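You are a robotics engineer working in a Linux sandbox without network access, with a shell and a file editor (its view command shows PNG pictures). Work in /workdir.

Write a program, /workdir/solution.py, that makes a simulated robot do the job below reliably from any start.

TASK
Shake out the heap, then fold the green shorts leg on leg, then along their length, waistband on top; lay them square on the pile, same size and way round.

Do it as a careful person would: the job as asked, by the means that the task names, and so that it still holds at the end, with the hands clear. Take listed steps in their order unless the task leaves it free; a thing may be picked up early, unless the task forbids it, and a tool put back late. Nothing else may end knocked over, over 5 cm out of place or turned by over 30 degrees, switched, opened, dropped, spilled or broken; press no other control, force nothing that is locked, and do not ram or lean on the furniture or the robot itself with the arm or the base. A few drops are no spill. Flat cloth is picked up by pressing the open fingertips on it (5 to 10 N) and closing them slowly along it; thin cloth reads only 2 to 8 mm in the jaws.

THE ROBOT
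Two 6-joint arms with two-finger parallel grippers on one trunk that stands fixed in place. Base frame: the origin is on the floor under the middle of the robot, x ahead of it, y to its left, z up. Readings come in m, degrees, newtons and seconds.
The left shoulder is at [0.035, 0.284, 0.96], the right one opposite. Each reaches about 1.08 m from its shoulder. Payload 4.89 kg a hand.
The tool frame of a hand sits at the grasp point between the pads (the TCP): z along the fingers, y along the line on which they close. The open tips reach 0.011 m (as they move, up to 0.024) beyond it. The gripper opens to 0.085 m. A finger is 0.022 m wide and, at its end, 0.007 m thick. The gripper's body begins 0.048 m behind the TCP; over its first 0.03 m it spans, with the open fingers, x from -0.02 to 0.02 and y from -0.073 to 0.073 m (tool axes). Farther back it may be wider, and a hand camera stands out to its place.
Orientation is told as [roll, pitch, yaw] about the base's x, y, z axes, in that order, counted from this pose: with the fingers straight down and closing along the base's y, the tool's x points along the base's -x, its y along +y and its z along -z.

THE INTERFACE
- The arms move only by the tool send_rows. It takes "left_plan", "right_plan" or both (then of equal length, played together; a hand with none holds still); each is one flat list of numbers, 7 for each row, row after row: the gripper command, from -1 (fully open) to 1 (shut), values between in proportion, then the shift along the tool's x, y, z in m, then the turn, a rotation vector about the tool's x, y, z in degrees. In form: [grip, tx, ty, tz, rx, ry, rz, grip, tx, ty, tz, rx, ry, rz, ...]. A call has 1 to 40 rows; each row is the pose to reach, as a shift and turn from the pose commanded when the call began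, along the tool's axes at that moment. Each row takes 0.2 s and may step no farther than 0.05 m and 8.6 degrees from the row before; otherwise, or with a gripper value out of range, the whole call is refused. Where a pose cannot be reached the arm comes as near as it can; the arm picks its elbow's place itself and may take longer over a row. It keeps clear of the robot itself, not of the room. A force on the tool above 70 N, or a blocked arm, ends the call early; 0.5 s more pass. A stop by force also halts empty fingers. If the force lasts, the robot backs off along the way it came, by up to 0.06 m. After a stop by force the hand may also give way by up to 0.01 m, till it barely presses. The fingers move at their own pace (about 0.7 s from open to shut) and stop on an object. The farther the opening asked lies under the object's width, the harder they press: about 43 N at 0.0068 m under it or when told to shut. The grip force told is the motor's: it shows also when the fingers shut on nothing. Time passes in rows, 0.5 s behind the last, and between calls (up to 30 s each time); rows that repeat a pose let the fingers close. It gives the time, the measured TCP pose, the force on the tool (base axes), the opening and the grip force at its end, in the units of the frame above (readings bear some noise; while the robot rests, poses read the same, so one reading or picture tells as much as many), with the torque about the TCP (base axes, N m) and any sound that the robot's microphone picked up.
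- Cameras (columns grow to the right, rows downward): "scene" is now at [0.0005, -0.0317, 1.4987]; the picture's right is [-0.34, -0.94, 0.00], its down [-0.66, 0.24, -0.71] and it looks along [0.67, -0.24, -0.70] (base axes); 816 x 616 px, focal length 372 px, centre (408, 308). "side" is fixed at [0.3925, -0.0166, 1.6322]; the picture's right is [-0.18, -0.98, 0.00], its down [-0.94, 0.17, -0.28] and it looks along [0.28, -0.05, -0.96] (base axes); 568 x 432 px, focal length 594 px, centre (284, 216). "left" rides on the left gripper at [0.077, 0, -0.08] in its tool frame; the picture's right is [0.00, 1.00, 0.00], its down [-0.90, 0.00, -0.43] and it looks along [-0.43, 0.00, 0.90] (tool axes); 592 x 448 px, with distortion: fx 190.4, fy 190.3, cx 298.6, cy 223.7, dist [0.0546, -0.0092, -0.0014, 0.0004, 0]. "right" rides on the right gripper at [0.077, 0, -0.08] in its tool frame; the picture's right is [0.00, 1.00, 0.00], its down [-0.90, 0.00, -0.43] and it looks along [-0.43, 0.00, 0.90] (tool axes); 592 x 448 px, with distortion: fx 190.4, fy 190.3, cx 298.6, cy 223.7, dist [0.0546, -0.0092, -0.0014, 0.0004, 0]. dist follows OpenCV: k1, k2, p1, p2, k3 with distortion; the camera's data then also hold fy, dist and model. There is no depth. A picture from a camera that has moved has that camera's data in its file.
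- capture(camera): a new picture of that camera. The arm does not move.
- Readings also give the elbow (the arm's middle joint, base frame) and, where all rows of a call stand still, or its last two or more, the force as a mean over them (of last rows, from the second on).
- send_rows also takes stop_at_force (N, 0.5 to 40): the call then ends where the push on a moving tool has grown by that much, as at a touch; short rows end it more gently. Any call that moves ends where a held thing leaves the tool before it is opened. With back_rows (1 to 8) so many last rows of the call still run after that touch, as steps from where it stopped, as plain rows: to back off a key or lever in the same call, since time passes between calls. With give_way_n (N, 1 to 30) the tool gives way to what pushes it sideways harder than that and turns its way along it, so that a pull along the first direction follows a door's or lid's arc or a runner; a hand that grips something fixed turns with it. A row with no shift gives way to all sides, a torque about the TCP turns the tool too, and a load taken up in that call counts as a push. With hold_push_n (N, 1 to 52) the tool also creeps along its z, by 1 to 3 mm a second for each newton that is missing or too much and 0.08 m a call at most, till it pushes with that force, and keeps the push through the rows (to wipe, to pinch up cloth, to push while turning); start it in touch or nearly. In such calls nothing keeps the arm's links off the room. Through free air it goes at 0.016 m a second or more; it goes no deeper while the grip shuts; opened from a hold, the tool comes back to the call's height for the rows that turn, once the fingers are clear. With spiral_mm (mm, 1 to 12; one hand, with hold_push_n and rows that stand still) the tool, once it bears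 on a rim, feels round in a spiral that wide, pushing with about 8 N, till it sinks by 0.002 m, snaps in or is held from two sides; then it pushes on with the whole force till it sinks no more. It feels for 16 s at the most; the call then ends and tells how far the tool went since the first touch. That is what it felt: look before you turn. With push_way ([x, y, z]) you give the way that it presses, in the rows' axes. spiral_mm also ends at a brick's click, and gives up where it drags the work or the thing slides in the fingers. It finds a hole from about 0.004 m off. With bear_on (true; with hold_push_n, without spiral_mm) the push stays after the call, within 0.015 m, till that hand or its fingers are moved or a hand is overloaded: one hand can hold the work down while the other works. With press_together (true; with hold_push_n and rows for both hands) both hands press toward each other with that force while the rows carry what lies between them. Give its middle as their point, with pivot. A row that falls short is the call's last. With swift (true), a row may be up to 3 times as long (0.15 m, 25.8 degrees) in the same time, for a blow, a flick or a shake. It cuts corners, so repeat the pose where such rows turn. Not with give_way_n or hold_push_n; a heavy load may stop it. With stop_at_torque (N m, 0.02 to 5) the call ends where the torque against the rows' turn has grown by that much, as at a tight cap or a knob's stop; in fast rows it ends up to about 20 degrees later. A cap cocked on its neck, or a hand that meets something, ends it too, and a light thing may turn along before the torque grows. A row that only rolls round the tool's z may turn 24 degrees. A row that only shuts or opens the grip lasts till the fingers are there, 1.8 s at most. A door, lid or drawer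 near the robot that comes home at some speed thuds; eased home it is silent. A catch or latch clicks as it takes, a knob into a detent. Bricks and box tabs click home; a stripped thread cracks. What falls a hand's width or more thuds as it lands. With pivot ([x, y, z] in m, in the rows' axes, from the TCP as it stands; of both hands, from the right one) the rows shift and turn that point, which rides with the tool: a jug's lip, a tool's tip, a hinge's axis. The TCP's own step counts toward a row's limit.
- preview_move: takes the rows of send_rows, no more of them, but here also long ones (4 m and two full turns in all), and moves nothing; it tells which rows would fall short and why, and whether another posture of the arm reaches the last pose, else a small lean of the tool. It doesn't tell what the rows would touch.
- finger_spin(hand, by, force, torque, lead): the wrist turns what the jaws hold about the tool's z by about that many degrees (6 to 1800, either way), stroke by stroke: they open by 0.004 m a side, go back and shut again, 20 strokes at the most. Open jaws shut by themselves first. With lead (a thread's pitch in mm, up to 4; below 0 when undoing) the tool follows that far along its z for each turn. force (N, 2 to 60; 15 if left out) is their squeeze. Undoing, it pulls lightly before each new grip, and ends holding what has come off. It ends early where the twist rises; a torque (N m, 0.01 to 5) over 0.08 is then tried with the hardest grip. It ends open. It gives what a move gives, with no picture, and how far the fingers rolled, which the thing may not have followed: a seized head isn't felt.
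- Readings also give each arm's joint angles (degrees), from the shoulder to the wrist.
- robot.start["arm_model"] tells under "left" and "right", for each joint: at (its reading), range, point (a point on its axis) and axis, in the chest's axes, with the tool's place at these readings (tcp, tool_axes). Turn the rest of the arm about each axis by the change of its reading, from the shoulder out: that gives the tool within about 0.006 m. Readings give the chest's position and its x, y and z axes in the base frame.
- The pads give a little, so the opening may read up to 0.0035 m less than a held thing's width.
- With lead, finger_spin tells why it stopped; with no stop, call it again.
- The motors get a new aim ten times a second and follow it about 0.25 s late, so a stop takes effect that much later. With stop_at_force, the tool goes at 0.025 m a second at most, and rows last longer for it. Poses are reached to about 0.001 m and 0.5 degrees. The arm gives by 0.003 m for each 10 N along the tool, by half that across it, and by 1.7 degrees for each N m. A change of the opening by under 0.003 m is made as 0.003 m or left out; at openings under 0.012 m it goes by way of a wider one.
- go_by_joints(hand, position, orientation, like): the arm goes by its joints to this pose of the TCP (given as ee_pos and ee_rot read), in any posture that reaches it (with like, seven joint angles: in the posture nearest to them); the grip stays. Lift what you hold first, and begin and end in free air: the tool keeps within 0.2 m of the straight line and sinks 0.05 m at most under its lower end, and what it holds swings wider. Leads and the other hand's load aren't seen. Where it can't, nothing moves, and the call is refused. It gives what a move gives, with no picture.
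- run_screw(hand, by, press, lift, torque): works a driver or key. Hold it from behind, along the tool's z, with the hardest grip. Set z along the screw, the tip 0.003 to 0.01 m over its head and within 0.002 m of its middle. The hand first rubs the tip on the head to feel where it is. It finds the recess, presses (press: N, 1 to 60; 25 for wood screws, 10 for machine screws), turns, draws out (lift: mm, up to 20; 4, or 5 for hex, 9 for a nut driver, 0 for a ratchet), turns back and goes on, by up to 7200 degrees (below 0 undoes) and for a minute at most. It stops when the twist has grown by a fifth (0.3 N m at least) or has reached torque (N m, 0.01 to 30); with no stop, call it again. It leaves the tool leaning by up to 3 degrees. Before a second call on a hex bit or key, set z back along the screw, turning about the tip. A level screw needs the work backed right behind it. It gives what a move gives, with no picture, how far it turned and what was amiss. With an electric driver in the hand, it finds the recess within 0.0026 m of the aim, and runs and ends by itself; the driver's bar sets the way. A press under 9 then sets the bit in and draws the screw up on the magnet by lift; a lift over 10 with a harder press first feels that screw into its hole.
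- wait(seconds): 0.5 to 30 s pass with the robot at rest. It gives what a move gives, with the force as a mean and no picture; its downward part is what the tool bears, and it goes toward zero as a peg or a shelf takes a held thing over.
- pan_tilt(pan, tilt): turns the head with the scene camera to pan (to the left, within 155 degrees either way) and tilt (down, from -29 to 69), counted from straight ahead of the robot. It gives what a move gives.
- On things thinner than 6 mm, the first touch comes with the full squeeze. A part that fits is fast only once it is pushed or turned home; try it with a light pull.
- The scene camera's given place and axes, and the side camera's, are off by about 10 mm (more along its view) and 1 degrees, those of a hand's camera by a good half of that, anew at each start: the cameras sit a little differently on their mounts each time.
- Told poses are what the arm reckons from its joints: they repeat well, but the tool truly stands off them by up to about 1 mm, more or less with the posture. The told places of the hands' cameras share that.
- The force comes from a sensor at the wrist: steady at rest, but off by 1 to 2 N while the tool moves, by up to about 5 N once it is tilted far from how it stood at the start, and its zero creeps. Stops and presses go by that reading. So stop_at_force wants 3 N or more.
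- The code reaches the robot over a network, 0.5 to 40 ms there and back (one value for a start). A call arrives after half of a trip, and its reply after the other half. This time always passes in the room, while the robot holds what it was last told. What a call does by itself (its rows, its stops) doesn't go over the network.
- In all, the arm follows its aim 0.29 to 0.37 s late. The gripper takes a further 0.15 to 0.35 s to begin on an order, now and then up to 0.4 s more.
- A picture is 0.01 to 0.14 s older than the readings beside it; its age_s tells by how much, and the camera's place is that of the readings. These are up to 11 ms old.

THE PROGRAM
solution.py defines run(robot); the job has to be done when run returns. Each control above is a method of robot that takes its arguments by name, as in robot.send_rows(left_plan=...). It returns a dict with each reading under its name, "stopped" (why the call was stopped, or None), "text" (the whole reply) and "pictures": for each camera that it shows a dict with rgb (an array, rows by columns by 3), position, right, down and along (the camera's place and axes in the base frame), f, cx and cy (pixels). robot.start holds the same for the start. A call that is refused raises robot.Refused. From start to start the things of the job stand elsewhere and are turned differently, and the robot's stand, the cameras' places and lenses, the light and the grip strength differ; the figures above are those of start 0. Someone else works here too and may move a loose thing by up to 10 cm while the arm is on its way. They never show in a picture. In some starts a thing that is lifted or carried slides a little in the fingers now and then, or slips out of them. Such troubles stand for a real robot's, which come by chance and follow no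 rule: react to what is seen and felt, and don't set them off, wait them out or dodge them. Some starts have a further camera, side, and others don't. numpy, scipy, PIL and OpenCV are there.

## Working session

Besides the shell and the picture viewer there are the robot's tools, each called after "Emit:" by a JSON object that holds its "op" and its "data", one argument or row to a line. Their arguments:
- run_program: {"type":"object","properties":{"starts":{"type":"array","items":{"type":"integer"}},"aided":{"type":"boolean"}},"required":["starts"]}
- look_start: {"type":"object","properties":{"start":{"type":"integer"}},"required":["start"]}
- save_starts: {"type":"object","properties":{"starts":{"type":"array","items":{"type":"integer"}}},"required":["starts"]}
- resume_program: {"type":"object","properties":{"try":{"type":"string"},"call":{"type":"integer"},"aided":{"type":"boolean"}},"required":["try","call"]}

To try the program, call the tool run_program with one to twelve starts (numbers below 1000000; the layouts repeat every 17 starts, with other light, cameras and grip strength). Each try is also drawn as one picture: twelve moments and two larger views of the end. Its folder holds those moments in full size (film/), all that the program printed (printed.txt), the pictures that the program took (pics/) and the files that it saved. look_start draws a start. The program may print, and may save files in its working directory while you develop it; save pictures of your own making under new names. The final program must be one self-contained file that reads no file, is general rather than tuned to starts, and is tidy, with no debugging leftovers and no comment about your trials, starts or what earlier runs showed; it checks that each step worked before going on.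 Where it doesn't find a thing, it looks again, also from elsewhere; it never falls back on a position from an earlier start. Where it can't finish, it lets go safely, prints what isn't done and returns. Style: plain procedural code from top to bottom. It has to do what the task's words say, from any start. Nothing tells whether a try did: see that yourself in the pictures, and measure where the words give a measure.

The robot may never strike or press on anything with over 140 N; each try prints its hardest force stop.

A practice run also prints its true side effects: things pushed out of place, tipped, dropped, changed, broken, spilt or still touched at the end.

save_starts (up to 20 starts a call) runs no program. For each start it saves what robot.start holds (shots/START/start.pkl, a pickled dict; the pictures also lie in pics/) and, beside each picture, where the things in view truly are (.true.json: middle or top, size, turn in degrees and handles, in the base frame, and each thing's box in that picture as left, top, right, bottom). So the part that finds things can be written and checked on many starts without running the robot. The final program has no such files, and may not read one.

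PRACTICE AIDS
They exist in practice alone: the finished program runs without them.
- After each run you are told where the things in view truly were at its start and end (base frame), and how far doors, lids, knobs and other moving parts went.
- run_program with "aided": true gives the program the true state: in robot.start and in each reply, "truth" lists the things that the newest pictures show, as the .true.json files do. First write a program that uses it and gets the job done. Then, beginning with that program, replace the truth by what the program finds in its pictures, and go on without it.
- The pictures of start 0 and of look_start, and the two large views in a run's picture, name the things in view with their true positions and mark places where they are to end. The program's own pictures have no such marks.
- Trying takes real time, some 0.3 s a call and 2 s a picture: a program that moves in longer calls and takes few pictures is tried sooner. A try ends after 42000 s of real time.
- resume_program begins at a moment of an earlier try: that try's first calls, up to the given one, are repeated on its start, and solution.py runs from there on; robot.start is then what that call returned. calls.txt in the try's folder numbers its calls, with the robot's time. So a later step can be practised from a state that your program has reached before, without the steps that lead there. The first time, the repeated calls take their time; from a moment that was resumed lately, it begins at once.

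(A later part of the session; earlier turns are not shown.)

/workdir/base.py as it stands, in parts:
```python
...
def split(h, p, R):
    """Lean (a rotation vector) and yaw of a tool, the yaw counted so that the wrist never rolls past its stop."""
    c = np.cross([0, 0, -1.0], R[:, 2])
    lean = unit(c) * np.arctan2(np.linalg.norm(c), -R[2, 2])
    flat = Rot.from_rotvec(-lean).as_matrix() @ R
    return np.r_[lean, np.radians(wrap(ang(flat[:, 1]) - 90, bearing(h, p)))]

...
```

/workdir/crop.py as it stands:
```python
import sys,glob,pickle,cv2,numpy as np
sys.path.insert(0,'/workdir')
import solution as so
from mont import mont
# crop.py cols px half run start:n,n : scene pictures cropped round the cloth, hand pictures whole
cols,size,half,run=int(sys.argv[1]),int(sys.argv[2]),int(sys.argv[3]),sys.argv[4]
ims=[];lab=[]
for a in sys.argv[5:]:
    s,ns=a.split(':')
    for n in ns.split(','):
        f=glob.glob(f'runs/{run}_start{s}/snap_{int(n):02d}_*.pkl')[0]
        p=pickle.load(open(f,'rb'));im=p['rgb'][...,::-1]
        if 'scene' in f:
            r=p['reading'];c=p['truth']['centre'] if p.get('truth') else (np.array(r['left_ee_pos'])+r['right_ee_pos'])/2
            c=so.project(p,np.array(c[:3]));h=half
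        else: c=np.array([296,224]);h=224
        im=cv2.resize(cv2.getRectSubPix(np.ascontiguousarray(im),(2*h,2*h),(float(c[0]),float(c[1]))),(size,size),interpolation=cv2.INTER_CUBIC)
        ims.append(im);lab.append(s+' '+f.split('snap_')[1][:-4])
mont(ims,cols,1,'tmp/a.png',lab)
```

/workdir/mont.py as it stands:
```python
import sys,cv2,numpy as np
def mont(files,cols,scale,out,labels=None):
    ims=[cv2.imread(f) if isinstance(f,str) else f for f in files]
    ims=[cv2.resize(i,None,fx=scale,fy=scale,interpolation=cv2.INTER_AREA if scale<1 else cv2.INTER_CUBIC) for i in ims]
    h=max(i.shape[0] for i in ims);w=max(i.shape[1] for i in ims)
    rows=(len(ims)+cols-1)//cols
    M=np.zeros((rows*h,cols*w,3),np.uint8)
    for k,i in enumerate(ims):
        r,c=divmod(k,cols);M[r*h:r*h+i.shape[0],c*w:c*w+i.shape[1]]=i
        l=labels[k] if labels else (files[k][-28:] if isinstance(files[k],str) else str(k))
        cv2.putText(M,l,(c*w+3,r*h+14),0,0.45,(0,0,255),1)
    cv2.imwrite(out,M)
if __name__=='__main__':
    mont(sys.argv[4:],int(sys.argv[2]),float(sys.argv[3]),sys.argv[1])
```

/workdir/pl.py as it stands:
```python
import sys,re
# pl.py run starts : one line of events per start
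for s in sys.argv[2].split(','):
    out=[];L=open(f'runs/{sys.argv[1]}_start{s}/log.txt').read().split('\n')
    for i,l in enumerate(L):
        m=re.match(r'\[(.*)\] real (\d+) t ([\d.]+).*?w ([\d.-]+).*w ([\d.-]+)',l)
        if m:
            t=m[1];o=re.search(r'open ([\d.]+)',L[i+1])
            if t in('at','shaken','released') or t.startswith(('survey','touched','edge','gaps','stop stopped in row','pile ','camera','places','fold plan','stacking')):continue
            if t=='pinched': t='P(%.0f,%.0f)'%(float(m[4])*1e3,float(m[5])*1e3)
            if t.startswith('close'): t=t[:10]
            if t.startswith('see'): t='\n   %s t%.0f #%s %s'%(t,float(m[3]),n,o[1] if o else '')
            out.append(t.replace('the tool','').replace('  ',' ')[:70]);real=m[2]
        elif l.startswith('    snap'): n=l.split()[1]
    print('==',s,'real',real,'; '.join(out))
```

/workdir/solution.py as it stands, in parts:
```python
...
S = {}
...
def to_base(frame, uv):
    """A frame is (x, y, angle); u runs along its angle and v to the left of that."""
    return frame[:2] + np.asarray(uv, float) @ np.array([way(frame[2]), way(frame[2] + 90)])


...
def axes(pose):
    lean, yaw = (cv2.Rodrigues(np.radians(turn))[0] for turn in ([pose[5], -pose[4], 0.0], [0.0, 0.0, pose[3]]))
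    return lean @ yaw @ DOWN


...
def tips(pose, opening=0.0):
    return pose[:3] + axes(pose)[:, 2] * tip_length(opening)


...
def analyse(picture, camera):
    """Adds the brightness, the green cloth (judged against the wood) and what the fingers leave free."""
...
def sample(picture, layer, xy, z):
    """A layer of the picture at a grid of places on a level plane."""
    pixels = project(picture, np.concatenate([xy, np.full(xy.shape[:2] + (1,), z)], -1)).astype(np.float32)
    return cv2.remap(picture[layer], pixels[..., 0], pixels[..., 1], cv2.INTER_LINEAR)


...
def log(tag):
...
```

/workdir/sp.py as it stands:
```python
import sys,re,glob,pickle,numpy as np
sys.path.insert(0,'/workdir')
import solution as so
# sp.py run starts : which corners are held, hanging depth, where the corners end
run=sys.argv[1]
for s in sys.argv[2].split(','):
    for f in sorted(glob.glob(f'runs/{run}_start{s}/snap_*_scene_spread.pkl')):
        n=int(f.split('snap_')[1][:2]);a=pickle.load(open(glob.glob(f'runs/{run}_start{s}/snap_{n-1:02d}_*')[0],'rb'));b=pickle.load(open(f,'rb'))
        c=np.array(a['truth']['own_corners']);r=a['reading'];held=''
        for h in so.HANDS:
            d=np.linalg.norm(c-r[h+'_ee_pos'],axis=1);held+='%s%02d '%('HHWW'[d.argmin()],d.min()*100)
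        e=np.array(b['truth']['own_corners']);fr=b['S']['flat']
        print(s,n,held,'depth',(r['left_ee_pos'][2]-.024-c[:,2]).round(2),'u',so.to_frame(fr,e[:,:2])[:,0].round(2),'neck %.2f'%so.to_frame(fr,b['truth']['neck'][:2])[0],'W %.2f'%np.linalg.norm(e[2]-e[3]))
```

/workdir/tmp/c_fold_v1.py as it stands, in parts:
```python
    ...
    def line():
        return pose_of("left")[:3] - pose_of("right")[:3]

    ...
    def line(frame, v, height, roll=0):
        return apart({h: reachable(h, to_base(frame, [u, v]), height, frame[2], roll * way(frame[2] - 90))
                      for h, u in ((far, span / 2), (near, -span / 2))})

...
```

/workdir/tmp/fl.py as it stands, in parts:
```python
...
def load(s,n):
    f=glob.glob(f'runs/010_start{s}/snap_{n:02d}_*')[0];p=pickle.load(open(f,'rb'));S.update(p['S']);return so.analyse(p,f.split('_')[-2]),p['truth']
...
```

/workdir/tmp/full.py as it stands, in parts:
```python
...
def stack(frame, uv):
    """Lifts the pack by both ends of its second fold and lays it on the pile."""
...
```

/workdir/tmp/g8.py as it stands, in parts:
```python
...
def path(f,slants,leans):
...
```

Emit:
{"op": "run_program", "data": {
  "starts": [53,65,67,51,52,55,58,61,63,57,60,54],
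  "aided": true
}}

```text
start 53: the program ran to its end; ended at 240 s after 104 calls; force stops 0; side effects: none; picture: runs/018_start53/film.png
truly, at the start (base frame, m): green hiking shorts middle [0.792, -0.047, 0.773], its own corners (two of the hem, then the upper outer ends) [[0.751, -0.021, 0.741], [0.713, -0.132, 0.741], [0.809, -0.185, 0.745], [0.888, -0.057, 0.743]], the middle of its top edge [0.783, -0.127, 0.741], 19% lying open; folded green shorts middle [0.751, 0.352, 0.773], turned -97.0 degrees; folded green shorts middle [0.744, 0.359, 0.757], turned -99.0 degrees; pile board middle [0.755, 0.357, 0.744], turned -98.0 degrees
truly, at the end (base frame, m): green hiking shorts middle [0.771, -0.072, 0.761], its own corners (two of the hem, then the upper outer ends) [[0.742, -0.105, 0.749], [0.977, -0.132, 0.748], [0.685, -0.027, 0.741], [0.654, 0.002, 0.769]], the middle of its top edge [0.696, 0.005, 0.742], 29% lying open; folded green shorts middle [0.752, 0.345, 0.773], turned -96.0 degrees; folded green shorts middle [0.744, 0.352, 0.757], turned -98.0 degrees; pile board middle [0.756, 0.35, 0.744], turned -97.0 degrees
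Not done: the right hand has no cloth

start 65: the program ran to its end; ended at 267 s after 120 calls; force stops 0; side effects: none; picture: runs/018_start65/film.png
truly, at the start (base frame, m): green hiking shorts middle [0.802, 0.126, 0.773], its own corners (two of the hem, then the upper outer ends) [[0.757, 0.144, 0.741], [0.743, 0.027, 0.741], [0.849, -0.004, 0.745], [0.898, 0.138, 0.743]], the middle of its top edge [0.811, 0.047, 0.741], 19% lying open; folded green shorts middle [0.793, 0.517, 0.773], turned -81.0 degrees; folded green shorts middle [0.787, 0.52, 0.757], turned -84.0 degrees; pile board middle [0.796, 0.523, 0.744], turned -82.0 degrees
truly, at the end (base frame, m): green hiking shorts middle [0.774, 0.028, 0.769], its own corners (two of the hem, then the upper outer ends) [[0.881, -0.013, 0.742], [0.86, 0.153, 0.752], [0.725, -0.038, 0.789], [0.898, 0.003, 0.828]], the middle of its top edge [0.731, -0.067, 0.794], 22% lying open; folded green shorts middle [0.791, 0.511, 0.773], turned -82.0 degrees; folded green shorts middle [0.785, 0.514, 0.757], turned -85.0 degrees; pile board middle [0.794, 0.517, 0.744], turned -83.0 degrees
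Not done: the waistband does not show

start 67: the program ran to its end; ended at 186 s after 86 calls; force stops 0; side effects: none; picture: runs/018_start67/film.png
truly, at the start (base frame, m): green hiking shorts middle [0.781, 0.09, 0.773], its own corners (two of the hem, then the upper outer ends) [[0.741, 0.118, 0.741], [0.699, 0.008, 0.741], [0.793, -0.049, 0.745], [0.877, 0.077, 0.743]], the middle of its top edge [0.77, 0.011, 0.741], 19% lying open; folded green shorts middle [0.754, 0.522, 0.773], turned -98.0 degrees; folded green shorts middle [0.749, 0.53, 0.757], turned -100.0 degrees; pile board middle [0.759, 0.526, 0.744], turned -99.0 degrees
truly, at the end (base frame, m): green hiking shorts middle [0.745, 0.014, 0.762], its own corners (two of the hem, then the upper outer ends) [[0.851, -0.026, 0.742], [0.823, -0.051, 0.755], [0.738, 0.031, 0.787], [0.798, 0.024, 0.762]], the middle of its top edge [0.708, 0.045, 0.787], 25% lying open; folded green shorts middle [0.754, 0.517, 0.773], turned -97.0 degrees; folded green shorts middle [0.748, 0.525, 0.757], turned -100.0 degrees; pile board middle [0.758, 0.522, 0.744], turned -99.0 degrees
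Not done: the spread shorts are not seen

start 51: the program ran to its end; ended at 151 s after 70 calls; force stops 0; side effects: none; picture: runs/018_start51/film.png
truly, at the start (base frame, m): green hiking shorts middle [0.713, -0.07, 0.773], its own corners (two of the hem, then the upper outer ends) [[0.668, -0.052, 0.741], [0.653, -0.168, 0.741], [0.758, -0.201, 0.745], [0.809, -0.059, 0.743]], the middle of its top edge [0.721, -0.149, 0.741], 19% lying open
truly, at the end (base frame, m): green hiking shorts middle [0.684, 0.03, 0.773], its own corners (two of the hem, then the upper outer ends) [[0.636, 0.078, 0.741], [0.747, -0.062, 0.743], [0.682, 0.016, 0.832], [0.745, 0.064, 0.758]], the middle of its top edge [0.72, -0.002, 0.842], 22% lying open; folded green shorts middle [0.633, 0.561, 0.773], turned -87.0 degrees; folded green shorts middle [0.625, 0.56, 0.757], turned -90.0 degrees; pile board middle [0.636, 0.567, 0.744], turned -89.0 degrees
Not done: the spread shorts are not seen

start 52: the program ran to its end; ended at 284 s after 124 calls; force stops 0; side effects: none; picture: runs/018_start52/film.png
truly, at the start (base frame, m): green hiking shorts middle [0.767, 0.004, 0.773], its own corners (two of the hem, then the upper outer ends) [[0.72, 0.016, 0.741], [0.721, -0.102, 0.741], [0.829, -0.121, 0.745], [0.861, 0.027, 0.743]], the middle of its top edge [0.785, -0.074, 0.741], 19% lying open; folded green shorts middle [0.671, 0.524, 0.773], turned -104.0 degrees; folded green shorts middle [0.671, 0.534, 0.757], turned -107.0 degrees; pile board middle [0.676, 0.528, 0.744], turned -105.0 degrees
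truly, at the end (base frame, m): green hiking shorts middle [0.747, 0.107, 0.769], its own corners (two of the hem, then the upper outer ends) [[0.696, 0.077, 0.741], [0.811, 0.137, 0.753], [0.749, 0.038, 0.751], [0.565, 0.121, 0.749]], the middle of its top edge [0.661, 0.099, 0.816], 21% lying open; folded green shorts middle [0.672, 0.52, 0.773], turned -103.0 degrees; folded green shorts middle [0.671, 0.53, 0.757], turned -106.0 degrees; pile board middle [0.677, 0.524, 0.744], turned -105.0 degrees
Not done: the left hand has no cloth

start 55: the program ran to its end; ended at 241 s after 104 calls; force stops 0; side effects: none; picture: runs/018_start55/film.png
truly, at the start (base frame, m): green hiking shorts middle [0.499, -0.086, 0.773], its own corners (two of the hem, then the upper outer ends) [[0.451, -0.086, 0.741], [0.479, -0.2, 0.741], [0.589, -0.192, 0.745], [0.585, -0.041, 0.743]], the middle of its top edge [0.536, -0.157, 0.741], 19% lying open
truly, at the end (base frame, m): green hiking shorts middle [0.635, 0.027, 0.768], its own corners (two of the hem, then the upper outer ends) [[0.722, 0.006, 0.769], [0.699, 0.094, 0.741], [0.729, 0.075, 0.807], [0.596, -0.044, 0.816]], the middle of its top edge [0.606, 0.123, 0.779], 19% lying open
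Not done: the waistband does not show

start 58: the program ran to its end; ended at 296 s after 136 calls; force stops 0; side effects: none; picture: runs/018_start58/film.png
truly, at the start (base frame, m): green hiking shorts middle [0.694, 0.04, 0.773], its own corners (two of the hem, then the upper outer ends) [[0.646, 0.038, 0.741], [0.679, -0.074, 0.741], [0.788, -0.062, 0.745], [0.778, 0.089, 0.743]], the middle of its top edge [0.733, -0.029, 0.741], 19% lying open; folded green shorts middle [0.672, 0.46, 0.773], turned -71.0 degrees; folded green shorts middle [0.66, 0.469, 0.757], turned -74.0 degrees; pile board middle [0.674, 0.466, 0.744], turned -72.0 degrees
truly, at the end (base frame, m): green hiking shorts middle [0.659, 0.464, 0.793], its own corners (two of the hem, then the upper outer ends) [[0.73, 0.373, 0.782], [0.777, 0.365, 0.791], [0.815, 0.48, 0.791], [0.78, 0.486, 0.81]], the middle of its top edge [0.754, 0.636, 0.799], 29% lying open; folded green shorts middle [0.679, 0.453, 0.773], turned -70.0 degrees; folded green shorts middle [0.666, 0.463, 0.757], turned -72.0 degrees; pile board middle [0.681, 0.459, 0.744], turned -71.0 degrees

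start 61: the program ran to its end; ended at 262 s after 124 calls; force stops 0; side effects: none; picture: runs/018_start61/film.png
truly, at the start (base frame, m): green hiking shorts middle [0.449, -0.303, 0.773], its own corners (two of the hem, then the upper outer ends) [[0.41, -0.275, 0.741], [0.367, -0.385, 0.741], [0.461, -0.442, 0.745], [0.545, -0.316, 0.743]], the middle of its top edge [0.438, -0.382, 0.741], 19% lying open; folded green shorts middle [0.414, 0.241, 0.773], turned -78.0 degrees; folded green shorts middle [0.409, 0.246, 0.757], turned -81.0 degrees; pile board middle [0.416, 0.247, 0.744], turned -79.0 degrees
truly, at the end (base frame, m): green hiking shorts middle [0.619, -0.15, 0.761], its own corners (two of the hem, then the upper outer ends) [[0.755, -0.053, 0.741], [0.474, -0.221, 0.749], [0.535, -0.085, 0.762], [0.736, -0.141, 0.748]], the middle of its top edge [0.677, -0.206, 0.788], 26% lying open; folded green shorts middle [0.413, 0.235, 0.773], turned -78.0 degrees; folded green shorts middle [0.408, 0.24, 0.757], turned -81.0 degrees; pile board middle [0.416, 0.241, 0.744], turned -79.0 degrees
Not done: the waistband does not show

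start 63: the program ran to its end; ended at 193 s after 87 calls; force stops 0; side effects: none; picture: runs/018_start63/film.png
truly, at the start (base frame, m): green hiking shorts middle [0.569, -0.062, 0.773], its own corners (two of the hem, then the upper outer ends) [[0.544, -0.021, 0.741], [0.462, -0.105, 0.741], [0.526, -0.194, 0.745], [0.653, -0.111, 0.743]], the middle of its top edge [0.528, -0.13, 0.741], 18% lying open
truly, at the end (base frame, m): green hiking shorts middle [0.648, -0.066, 0.761], its own corners (two of the hem, then the upper outer ends) [[0.588, -0.125, 0.776], [0.843, -0.137, 0.749], [0.814, 0.014, 0.76], [0.655, 0.092, 0.762]], the middle of its top edge [0.693, -0.035, 0.742], 26% lying open
Not done: the spread shorts are not seen

start 57: the program ran to its end; ended at 148 s after 65 calls; force stops 0; side effects: none; picture: runs/018_start57/film.png
truly, at the start (base frame, m): green hiking shorts middle [0.702, 0.03, 0.773], its own corners (two of the hem, then the upper outer ends) [[0.656, 0.047, 0.741], [0.645, -0.07, 0.741], [0.751, -0.1, 0.745], [0.798, 0.044, 0.743]], the middle of its top edge [0.712, -0.049, 0.741], 19% lying open; folded green shorts middle [0.706, 0.553, 0.773], turned -71.0 degrees; folded green shorts middle [0.694, 0.563, 0.757], turned -73.0 degrees; pile board middle [0.708, 0.559, 0.744], turned -72.0 degrees
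truly, at the end (base frame, m): green hiking shorts middle [0.733, 0.085, 0.763], its own corners (two of the hem, then the upper outer ends) [[0.785, 0.06, 0.741], [0.826, 0.135, 0.741], [0.66, 0.032, 0.783], [0.841, 0.063, 0.788]], the middle of its top edge [0.664, 0.071, 0.771], 26% lying open; folded green shorts middle [0.706, 0.553, 0.773], turned -71.0 degrees; folded green shorts middle [0.694, 0.563, 0.757], turned -73.0 degrees; pile board middle [0.708, 0.559, 0.744], turned -72.0 degrees
Not done: the left hand has no cloth

start 60: the program ran to its end; ended at 266 s after 122 calls; force stops 0; side effects: none; picture: runs/018_start60/film.png
truly, at the start (base frame, m): green hiking shorts middle [0.68, -0.016, 0.773], its own corners (two of the hem, then the upper outer ends) [[0.635, 0.001, 0.741], [0.621, -0.116, 0.741], [0.727, -0.147, 0.745], [0.776, -0.004, 0.743]], the middle of its top edge [0.689, -0.096, 0.741], 19% lying open; folded green shorts middle [0.695, 0.409, 0.773], turned -84.0 degrees; folded green shorts middle [0.689, 0.41, 0.757], turned -87.0 degrees; pile board middle [0.699, 0.414, 0.744], turned -85.0 degrees
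truly, at the end (base frame, m): green hiking shorts middle [0.765, -0.032, 0.76], its own corners (two of the hem, then the upper outer ends) [[0.693, -0.004, 0.783], [0.975, -0.007, 0.746], [0.745, -0.001, 0.746], [0.813, -0.065, 0.783]], the middle of its top edge [0.849, -0.12, 0.768], 24% lying open; folded green shorts middle [0.699, 0.401, 0.773], turned -84.0 degrees; folded green shorts middle [0.692, 0.403, 0.757], turned -86.0 degrees; pile board middle [0.702, 0.407, 0.744], turned -85.0 degrees
Not done: the waistband does not show

start 54: the program ran to its end; ended at 252 s after 120 calls; force stops 0; side effects: none; picture: runs/018_start54/film.png
truly, at the start (base frame, m): green hiking shorts middle [0.692, -0.054, 0.773], its own corners (two of the hem, then the upper outer ends) [[0.652, -0.026, 0.741], [0.611, -0.136, 0.741], [0.705, -0.192, 0.745], [0.788, -0.066, 0.743]], the middle of its top edge [0.681, -0.133, 0.741], 19% lying open; folded green shorts middle [0.663, 0.394, 0.773], turned -78.0 degrees; folded green shorts middle [0.657, 0.399, 0.757], turned -80.0 degrees; pile board middle [0.665, 0.4, 0.744], turned -79.0 degrees
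truly, at the end (base frame, m): green hiking shorts middle [0.728, -0.086, 0.763], its own corners (two of the hem, then the upper outer ends) [[0.822, -0.047, 0.741], [0.728, -0.104, 0.781], [0.842, -0.191, 0.742], [0.792, -0.072, 0.743]], the middle of its top edge [0.665, -0.12, 0.742], 23% lying open; folded green shorts middle [0.663, 0.391, 0.773], turned -78.0 degrees; folded green shorts middle [0.658, 0.395, 0.757], turned -81.0 degrees; pile board middle [0.666, 0.396, 0.744], turned -80.0 degrees
Not done: the waistband does not show
```

```bash
cd /workdir; python pl.py 018 51,52,53,54,55,57,58,60,61,63,65,67 | cut -c1-420; python sp.py 018 51,52,53,54,55,57,58,60,61,63,65,67
```

```text
== 51 real 4325 layout 0 variant [-70, -100, -30]; 
  see heap t33 #7 0.19; P(9,85); hang 0.330; P(7,6); hang 0.670; P(7,3); stretched 0.569 1.2; spread; far -0.10; 
  see spread t107 #15 0.44; no waist; P(6,6); stretched 0.320 1.9; spread; far 0.10; 
  see spread t137 #19 0.26; trouble the spread shorts are not seen; end offset [0. 0.]
== 52 real 6674 layout 1 variant [-100, -70, -30]; pushed [0.038 0.145]; 
  see heap t48 #8 0.19; P(10,85); hang 0.630; P(4,7); hang 0.595; P(4,5); stretched 0.511 2.2; spread; far -0.08; 
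  see spread t128 #17 0.39; no waist; trouble the arms would meet; 
  see heap t152 #19 0.2; P(9,85); hang 0.590; P(7,7); hang 0.680; P(4,7); stretched 0.569 1.1; spread; far -0.01; 
  see spread t225 #27 0.7; waist 1.00 error [0.018 0.009]; corners [[0.004, 0.001], [0.006, -0.002]]; P(7,7); trouble the left hand has no cloth; pushed [-0.036 -0.147]; end offset [ 0.001 -0.004]
== 53 real 5662 layout 2 variant [-70, -100, -30]; pushed [0.027 0.198]; 
  see heap t51 #8 0.19; P(9,85); hang 0.620; P(4,6); hang 0.570; P(8,4); stretched 0.506 2.5; spread; far -0.07; 
  see spread t123 #16 0.34; no waist; P(7,4); stretched 0.570 0.2; spread; far -0.02; 
  see spread t154 #20 0.71; waist 0.96 error [0.025 0.014]; corners [[0.005, 0.004], [0.002, 0.002]]; P(4,4); stretched 0.335 1.1; laid -70; stretched 0.340 -2.0; trouble the right hand has no cloth; pushed [-0.026 -0.2 ]; end offset [ 0.  -0.004]
== 54 real 6441 layout 3 variant [-85, -115, -85]; pushed [-0.037 0.197]; 
  see heap t48 #8 0.19; P(8,85); hang 0.635; P(4,6); hang 0.530; P(5,5); stretched 0.502 1.6; spread; far -0.05; 
  see spread t118 #16 0.34; no waist; P(5,7); stretched 0.429 1.5; spread; far 0.17; 
  see spread t149 #20 0.37; no waist; P(4,6); stretched 0.393 1.9; spread; far 0.15; 
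  see spread t179 #24 0.46; no waist; P(4,4); stretched 0.569 2.4; spread; far -0.07; 
  see spread t206 #28 0.28; no waist; P(7,4); trouble the waistband does not show; pushed [ 0.035 -0.2 ]; end offset [ 0.001 -0.005]
== 55 real 6363 layout 4 variant [-85, -115, -85]; 
  see heap t36 #7 0.19; P(8,85); hang 0.550; P(4,8); hang 0.660; P(6,4); stretched 0.512 1.5; spread; far -0.08; 
  see spread t117 #15 0.44; no waist; P(4,3); stretched 0.420 2.0; spread; far 0.06; 
  see spread t152 #19 0.5; no waist; P(4,6); stretched 0.535 2.2; spread; far -0.15; 
  see spread t181 #23 0.31; no waist; P(4,4); stretched 0.355 0.9; spread; far 0.02; 
  see spread t213 #27 0.33; no waist; P(3,7); trouble the waistband does not show; end offset [0. 0.]
== 57 real 3534 layout 6 variant [-70, -100, -30]; 
  see heap t34 #7 0.19; P(8,85); hang 0.580; P(7,9); hang 0.630; P(6,3); stretched 0.570 1.5; spread; far -0.06; 
  see spread t104 #15 0.6; waist 0.95 error [0.004 0.003]; corners [[-0.004, 0.003], [-0.001, 0.001]]; P(7,3); stretched 0.353 -1.8; trouble the left hand has no cloth; end offset [0. 0.]
== 58 real 6214 layout 7 variant [-70, -100, -30]; pushed [-0.045 0.143]; 
  see heap t50 #8 0.19; P(8,85); hang 0.580; P(6,5); hang 0.610; P(4,4); stretched 0.549 2.1; spread; far -0.04; 
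  see spread t125 #16 0.55; waist 0.96 error [0.003 0.005]; corners [[0.007, 0.002], [0.006, 0.001]]; P(4,6); stretched 0.310 0.9; laid -70; stretched 0.315 0.3; laid -100; stretched 0.314 1.5; laid -30; smoothed; 
  see flat 0.194 [[0.027, 0.2], [0.038, 0.293]] t192 #24 0.82; stroked left; 
  see flat 0.219 [[0.031, 0.286], [0.034, 0.289]] t204 #25 0.92; corners [[0.015, -0.001], [0.01, 0.004]]; P(5,3); folded; 
  see half [0.184 0.253 0.255] [-0.475 -0.302] [0.01 0.003] 0.111 t23; pushed [-0.03 -0.239]; 
  see half [0.181 0.251 0.257] [-0.476 -0.299] [0.006 0.003] 0.111 t2; sides [-0.228 -0.029] edge -0.253 lower -0.251; P(8,9); stretched 0.209 2.5; pack up; on pile; 
  see stacked [-0.001 -0.305] [ 0.283 -0.007] t282 #36 0.29; pushed [0.084 0.077]; end offset [ 0.009 -0.012]
== 60 real 6721 layout 9 variant [-100, -70, -30]; pushed [-0.013 0.149]; 
  see heap t52 #8 0.19; P(6,85); hang 0.680; P(4,8); hang 0.605; P(7,5); stretched 0.454 2.0; spread; far -0.12; 
  see spread t127 #17 0.26; no waist; P(5,5); stretched 0.349 1.5; spread; far 0.04; 
  see spread t156 #21 0.41; no waist; P(5,4); stretched 0.406 1.9; spread; far 0.06; 
  see spread t190 #25 0.5; no waist; P(2,4); stretched 0.569 2.0; spread; far -0.14; 
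  see spread t218 #29 0.29; no waist; P(2,7); trouble the waistband does not show; pushed [ 0.014 -0.151]; end offset [ 0.003 -0.005]
== 61 real 6913 layout 10 variant [-100, -70, -30]; pushed [-0.019 0.098]; 
  see heap t53 #8 0.19; P(85,8); hang 0.645; P(9,6); hang 0.570; P(5,5); stretched 0.509 1.9; spread; far -0.14; 
  see spread t124 #18 0.31; no waist; P(5,8); stretched 0.390 1.9; spread; far -0.01; 
  see spread t157 #22 0.39; no waist; P(4,5); stretched 0.569 2.9; spread; far -0.15; 
  see spread t191 #26 0.28; no waist; P(4,6); stretched 0.494 1.7; spread; far -0.11; 
  see spread t218 #30 0.25; no waist; P(4,4); trouble the waistband does not show; pushed [ 0.018 -0.101]; end offset [ 0.  -0.005]
== 63 real 5795 layout 12 variant [-85, -115, -85]; 
  see heap t34 #7 0.18; P(6,85); hang 0.680; P(6,6); hang 0.590; P(6,6); stretched 0.555 2.5; spread; far -0.19; 
  see spread t112 #16 0.3; no waist; P(6,8); stretched 0.452 1.5; spread; far -0.02; 
  see spread t142 #20 0.32; no waist; P(5,6); stretched 0.391 1.9; spread; far -0.01; 
  see spread t177 #24 0.23; trouble the spread shorts are not seen; end offset [0. 0.]
== 65 real 6581 layout 14 variant [-100, -70, -30]; pushed [-0.018 0.149]; 
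  see heap t50 #8 0.19; P(8,85); hang 0.360; P(6,6); hang 0.575; P(3,5); stretched 0.523 2.4; spread; far -0.06; 
  see spread t123 #16 0.41; no waist; P(3,8); stretched 0.548 1.8; spread; far -0.10; 
  see spread t157 #20 0.45; no waist; P(5,8); stretched 0.390 1.8; spread; far 0.07; 
  see spread t188 #24 0.43; no waist; P(5,3); stretched 0.569 2.6; spread; far -0.13; 
  see spread t221 #28 0.5; no waist; P(5,2); trouble the waistband does not show; pushed [ 0.017 -0.153]; end offset [-0.001 -0.005]
== 67 real 3973 layout 16 variant [-85, -115, -85]; pushed [0.015 0.099]; 
  see heap t46 #8 0.19; P(8,85); hang 0.620; P(6,2); hang 0.680; P(4,2); stretched 0.569 0.7; spread; far -0.13; 
  see spread t118 #16 0.43; no waist; P(4,6); stretched 0.441 1.8; spread; far 0.06; 
  see spread t151 #20 0.21; trouble the spread shorts are not seen; pushed [-0.016 -0.1 ]; end offset [ 0.001 -0.005]
51 13 H06 H03  depth [ 0.04 -0.01  0.37  0.21] u [-0.31 -0.33 -0.15 -0.23] neck -0.28 W 0.32
51 17 H05 W04  depth [ 0.03  0.38 -0.03  0.15] u [-0.3  -0.28 -0.29 -0.23] neck -0.28 W 0.28
52 15 H05 W09  depth [0.02 0.31 0.   0.18] u [-0.31 -0.16 -0.26 -0.27] neck -0.30 W 0.24
52 25 H03 H03  depth [-0.02 -0.02  0.42  0.42] u [-0.33 -0.31 -0.03 -0.03] neck -0.01 W 0.37
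53 14 H03 W08  depth [0.   0.27 0.   0.19] u [-0.32 -0.19 -0.3  -0.29] neck -0.30 W 0.28
53 18 H03 H00  depth [ 0.01 -0.02  0.44  0.43] u [-0.33 -0.32 -0.04 -0.04] neck -0.04 W 0.37
54 14 H08 H10  depth [0.06 0.07 0.27 0.19] u [-0.32 -0.33 -0.23 -0.29] neck -0.30 W 0.34
54 18 H07 W03  depth [ 0.03  0.43 -0.02  0.12] u [-0.29 -0.22 -0.29 -0.28] neck -0.32 W 0.32
54 22 H03 W03  depth [ 0.56  0.01 -0.02  0.32] u [-0.   -0.3  -0.35 -0.25] neck -0.34 W 0.32
54 26 H03 W03  depth [ 0.01  0.35 -0.02  0.23] u [-0.31 -0.32 -0.3  -0.25] neck -0.35 W 0.32
55 13 W03 H07  depth [ 0.42  0.03  0.22 -0.01] u [-0.08 -0.29 -0.22 -0.3 ] neck -0.30 W 0.34
55 17 W02 H03  depth [ 0.01  0.58  0.32 -0.02] u [-0.3   0.01 -0.27 -0.34] neck -0.35 W 0.32
55 21 W02 H06  depth [ 0.37  0.05  0.22 -0.01] u [-0.3  -0.33 -0.26 -0.3 ] neck -0.35 W 0.34
55 25 W02 H13  depth [ 0.11  0.5   0.23 -0.02] u [-0.31 -0.1  -0.36 -0.34] neck -0.35 W 0.25
57 13 H11 H03  depth [ 0.09 -0.    0.39  0.31] u [-0.32 -0.34 -0.07 -0.21] neck -0.14 W 0.37
58 14 H03 H06  depth [-0.    0.02  0.35  0.38] u [-0.31 -0.3  -0.2  -0.08] neck -0.14 W 0.36
60 15 H04 H09  depth [0.01 0.04 0.2  0.06] u [-0.32 -0.27 -0.25 -0.27] neck -0.31 W 0.34
60 19 H04 W03  depth [ 0.01  0.44 -0.02  0.07] u [-0.31 -0.19 -0.29 -0.29] neck -0.31 W 0.33
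60 23 H04 W03  depth [ 0.55  0.01 -0.01  0.32] u [ 0.01 -0.29 -0.35 -0.28] neck -0.34 W 0.33
60 27 H02 W03  depth [-0.    0.38 -0.03  0.24] u [-0.3  -0.17 -0.3  -0.27] neck -0.35 W 0.32
61 16 H05 H04  depth [0.01 0.01 0.08 0.31] u [-0.31 -0.35 -0.34 -0.18] neck -0.27 W 0.33
61 20 H06 W04  depth [ 0.47  0.02  0.05 -0.01] u [-0.15 -0.3  -0.27 -0.29] neck -0.29 W 0.35
61 24 H06 H02  depth [-0.02  0.    0.09  0.02] u [-0.3  -0.35 -0.28 -0.35] neck -0.28 W 0.37
61 28 H06 H12  depth [0.11 0.03 0.02 0.26] u [-0.29 -0.28 -0.27 -0.42] neck -0.36 W 0.31
63 14 H06 W03  depth [ 0.02  0.36 -0.02  0.26] u [-0.31 -0.26 -0.34 -0.25] neck -0.34 W 0.28
63 18 H04 H08  depth [0.02 0.05 0.38 0.33] u [-0.33 -0.3  -0.24 -0.32] neck -0.25 W 0.30
63 22 H06 W15  depth [0.02 0.4  0.17 0.12] u [-0.31 -0.28 -0.23 -0.28] neck -0.29 W 0.10
65 14 H07 W04  depth [ 0.36  0.05  0.22 -0.01] u [-0.19 -0.32 -0.41 -0.32] neck -0.37 W 0.25
65 18 H07 H10  depth [0.07 0.02 0.36 0.38] u [-0.29 -0.28 -0.19 -0.15] neck -0.16 W 0.29
65 22 W05 H08  depth [0.03 0.53 0.31 0.01] u [-0.35 -0.07 -0.26 -0.29] neck -0.31 W 0.29
65 26 H03 H05  depth [ 0.02 -0.01  0.38  0.36] u [-0.33 -0.3  -0.11 -0.21] neck -0.11 W 0.30
67 14 H05 H03  depth [ 0.03 -0.    0.38  0.21] u [-0.32 -0.35 -0.13 -0.3 ] neck -0.21 W 0.37
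67 18 H03 W03  depth [ 0.01  0.45 -0.01  0.14] u [-0.32 -0.27 -0.3  -0.3 ] neck -0.32 W 0.33
```

```bash
cd /workdir; python crop.py 5 330 170 018 51:12 52:14,24 53:13 54:13 55:12 57:12 58:13 60:14 61:15,23 63:13,17 65:13,17,25 67:13,17 54:17,21
```

```text
(no output)
```

View /workdir/tmp/a.png

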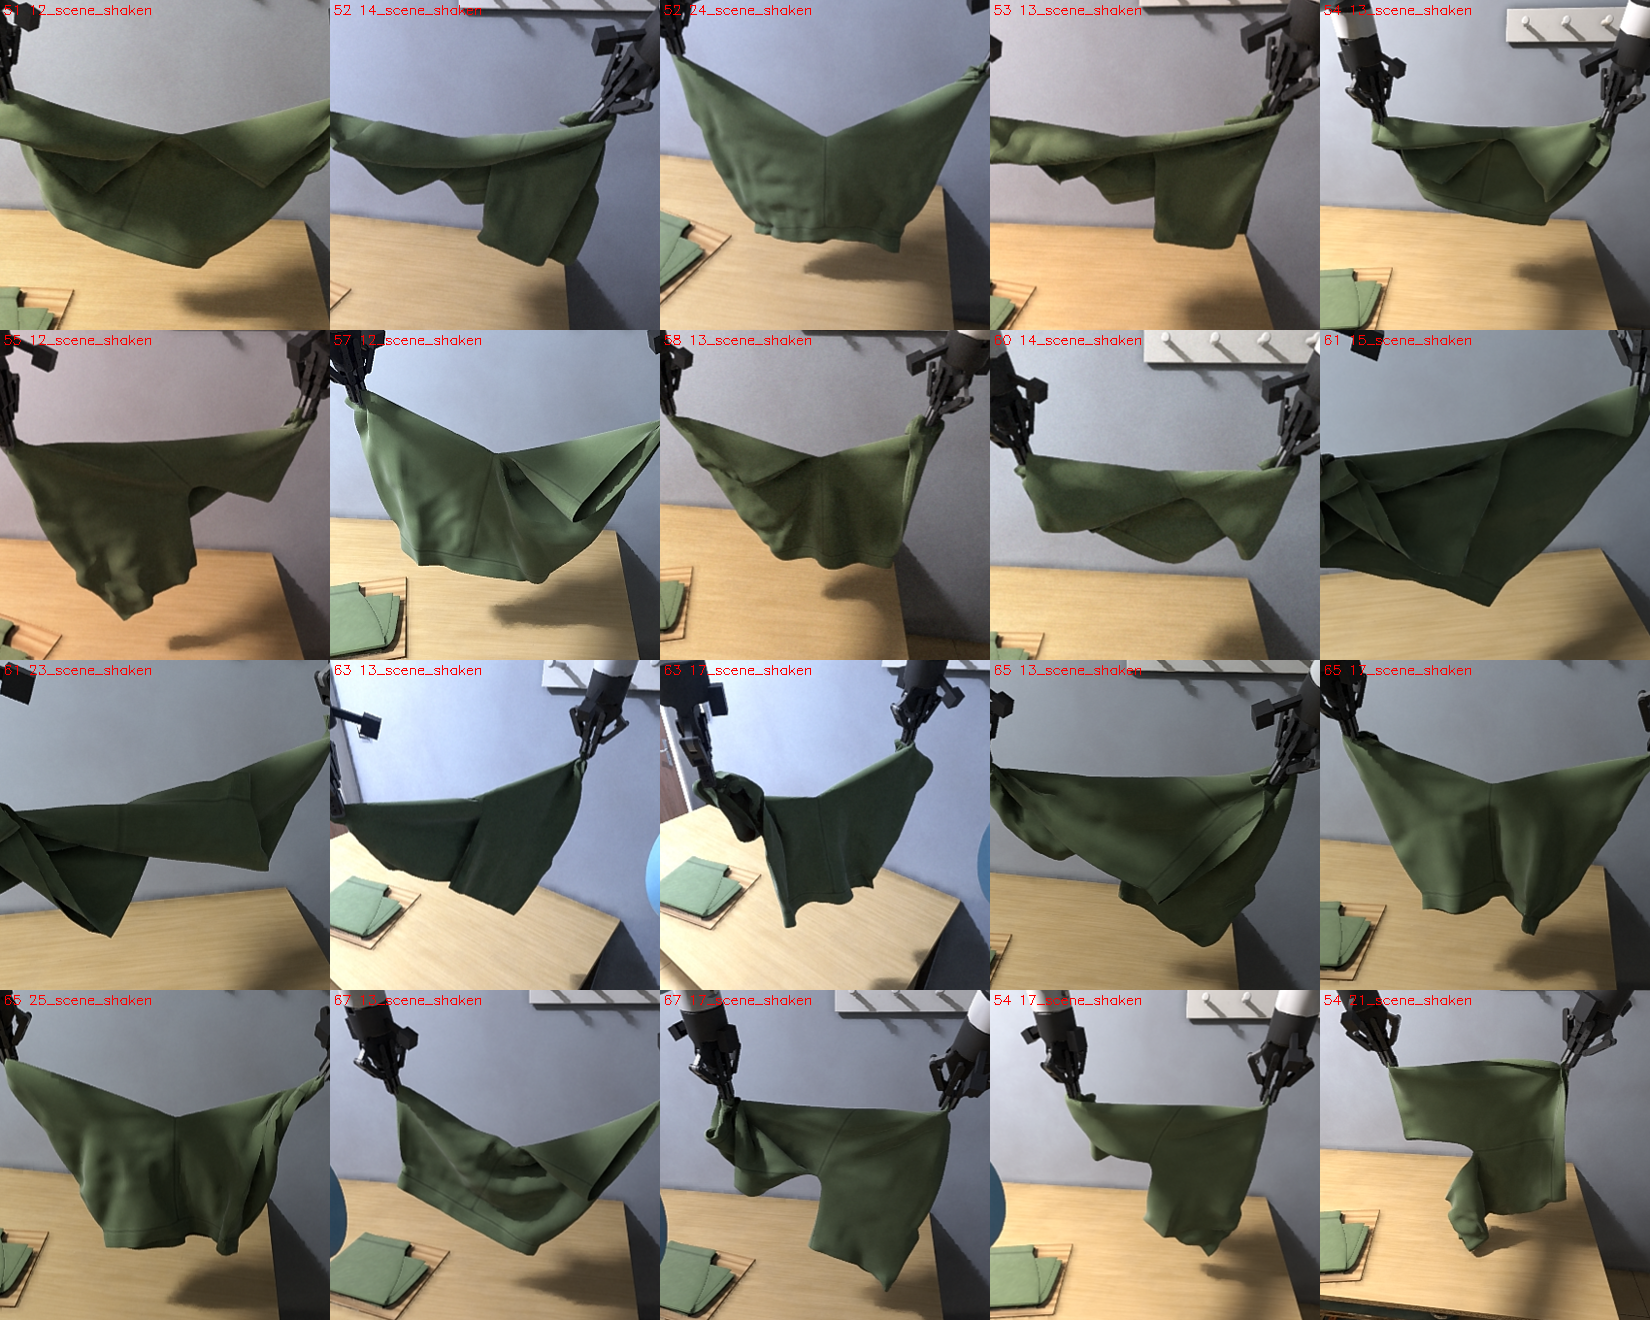

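```bash
cd /workdir; cat > te.py <<'E'
import sys,re,glob,pickle,cv2,numpy as np
sys.path.insert(0,'/workdir')
import solution as so
from mont import mont
# te.py cols px which run:start,start : the picture before each single-hand pinch, round the pinch
cols,size,which=int(sys.argv[1]),int(sys.argv[2]),[int(k) for k in sys.argv[3].split(',')]
ims=[];lab=[]
for a in sys.argv[4:]:
    run,ss=a.split(':')
    for s in ss.split(','):
        d=f'runs/{run}_start{s}';k=0
        for l in open(d+'/log.txt'):
            if l.startswith('    snap') and 'scene' not in l: n=int(l.split()[1])
            if l.startswith('[at]'):
                if k in which:
                    P=[np.array(eval(q)) for q in re.findall(r'\| . (\[.*?\])',l)];pose=min(P,key=lambda q:q[2])
                    f=glob.glob(f'{d}/snap_{n:02d}_*')[0];p=pickle.load(open(f,'rb'));so.S.update(p['S']);p=so.analyse(p,f.split('_')[3])
                    c=so.tips(pose,.05)[:2];half=.13;m=np.linspace(half,-half,size);fr=np.r_[c,0]
                    xy=so.to_base(fr,np.stack(np.meshgrid(m,m,indexing='ij'),-1));z=.748
                    im=so.sample(p,'rgb',xy,z)[...,::-1].astype(np.float32);g=so.sample(p,'green',xy,z)>.5
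                    im=np.clip(im*120/(np.median(im[g]) if g.any() else 100),0,255).astype(np.uint8).copy()
                    px=lambda q:tuple(((half-(np.array(q[:2])-c))/(2*half)*(size-1))[::-1].round().astype(int).tolist())
                    R=so.axes(pose)
                    for sg in (-1,1): cv2.line(im,px(c+sg*.025*R[:2,1]+.011*R[:2,0]),px(c+sg*.025*R[:2,1]-.011*R[:2,0]),(0,0,255),2)
                    for i,q in enumerate(p['truth']['own_corners']):
                        if q[2]<.8: cv2.circle(im,px(q),3,[(255,0,0),(0,255,255)][i//2],-1)
                    ims.append(im);lab.append(f'{s}.{k} #{n}')
                k+=1
mont(ims,cols,1,'tmp/a.png',lab)
E
python te.py 6 280 2 018:51,54,60,61,67,52,53,55,57,58,63,65 017:36,37,39,40,42,43,46,48,49,50 016:0,1,3,4,13,10,12,5
```

```text
(no output)
```

View /workdir/tmp/a.png

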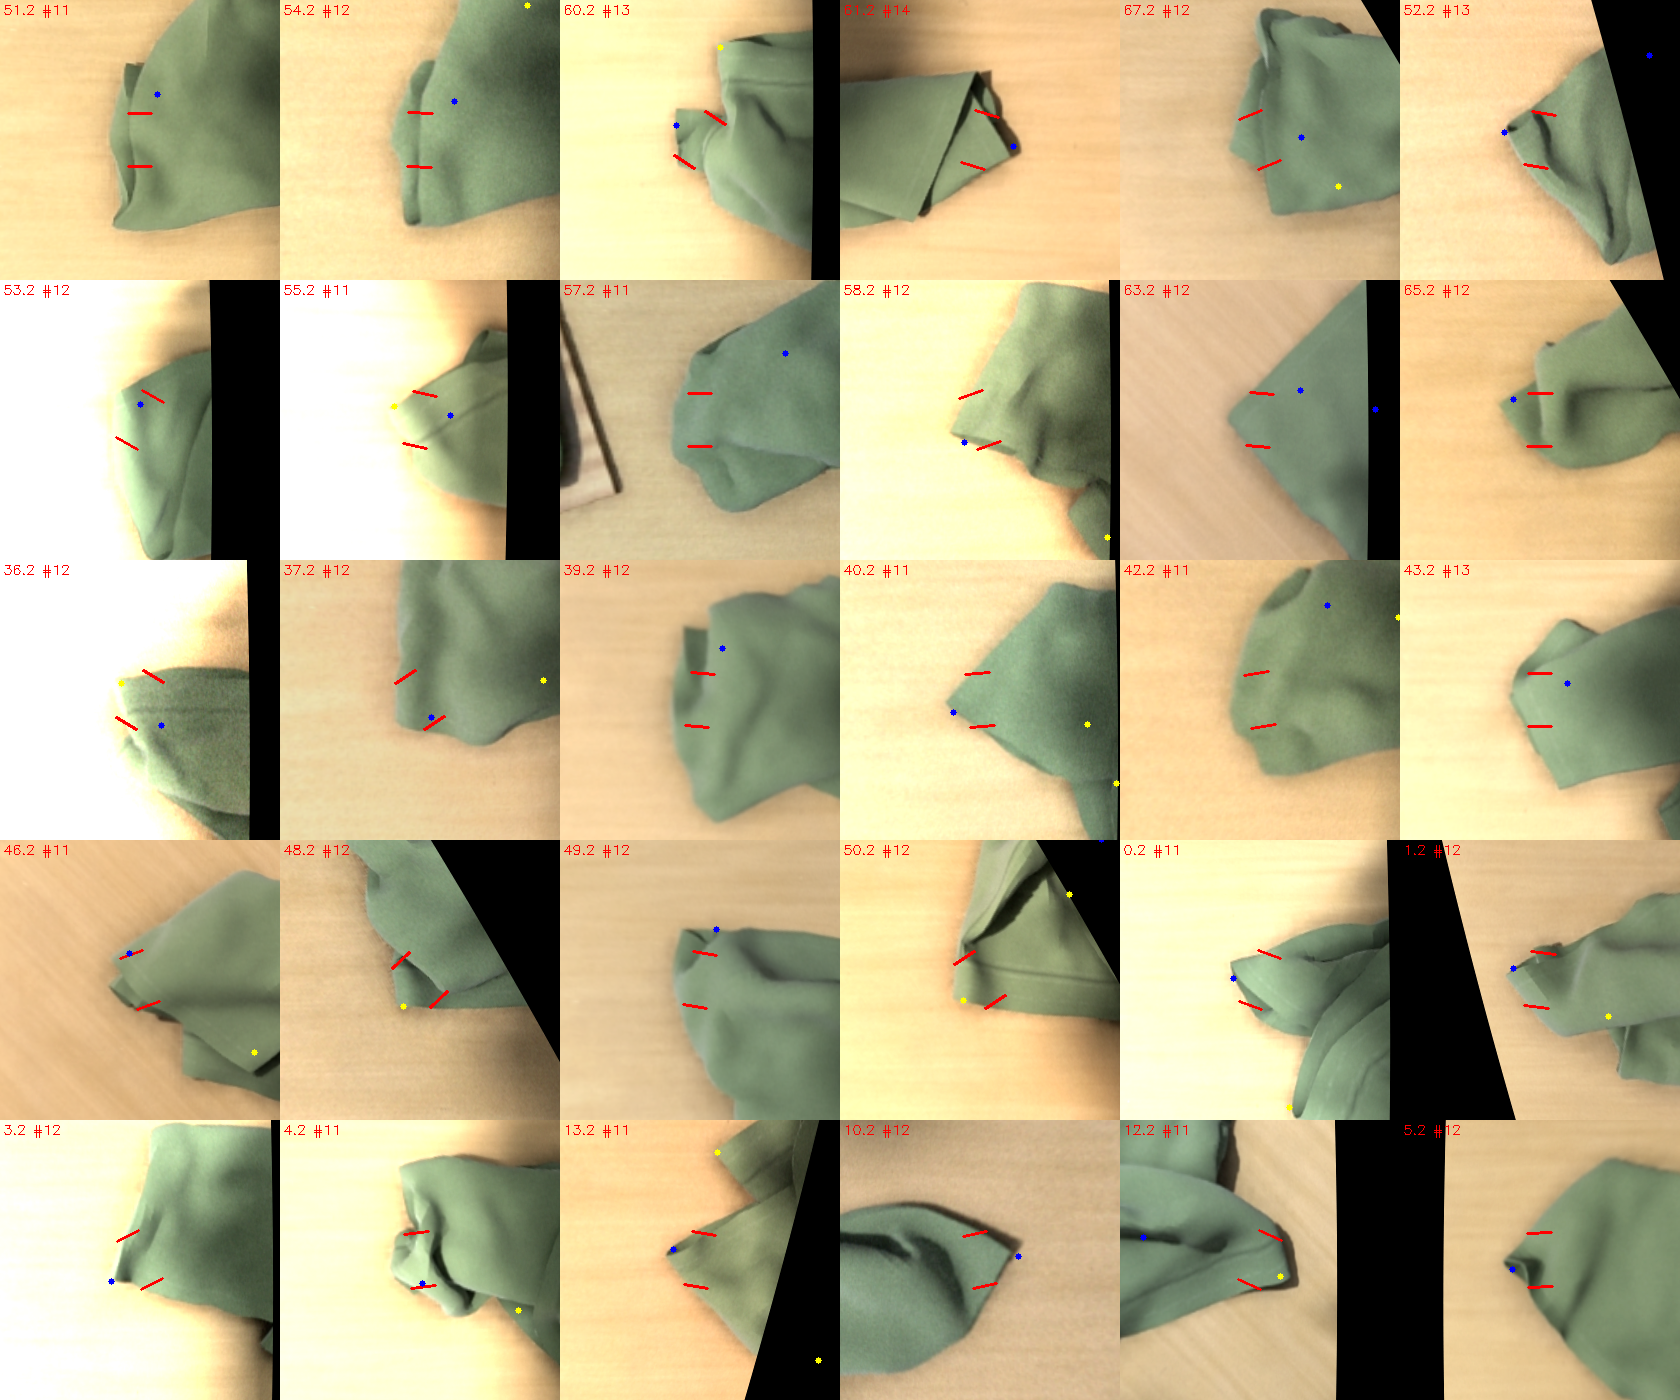

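```bash
cd /workdir; python tv.py 5 330 018 63:19,20,21 65:19,20,27,28 51:15,18,19 67:16,19,20 54:16,20,24 55:15,19 61:18,22
```

```text
(no output)
```

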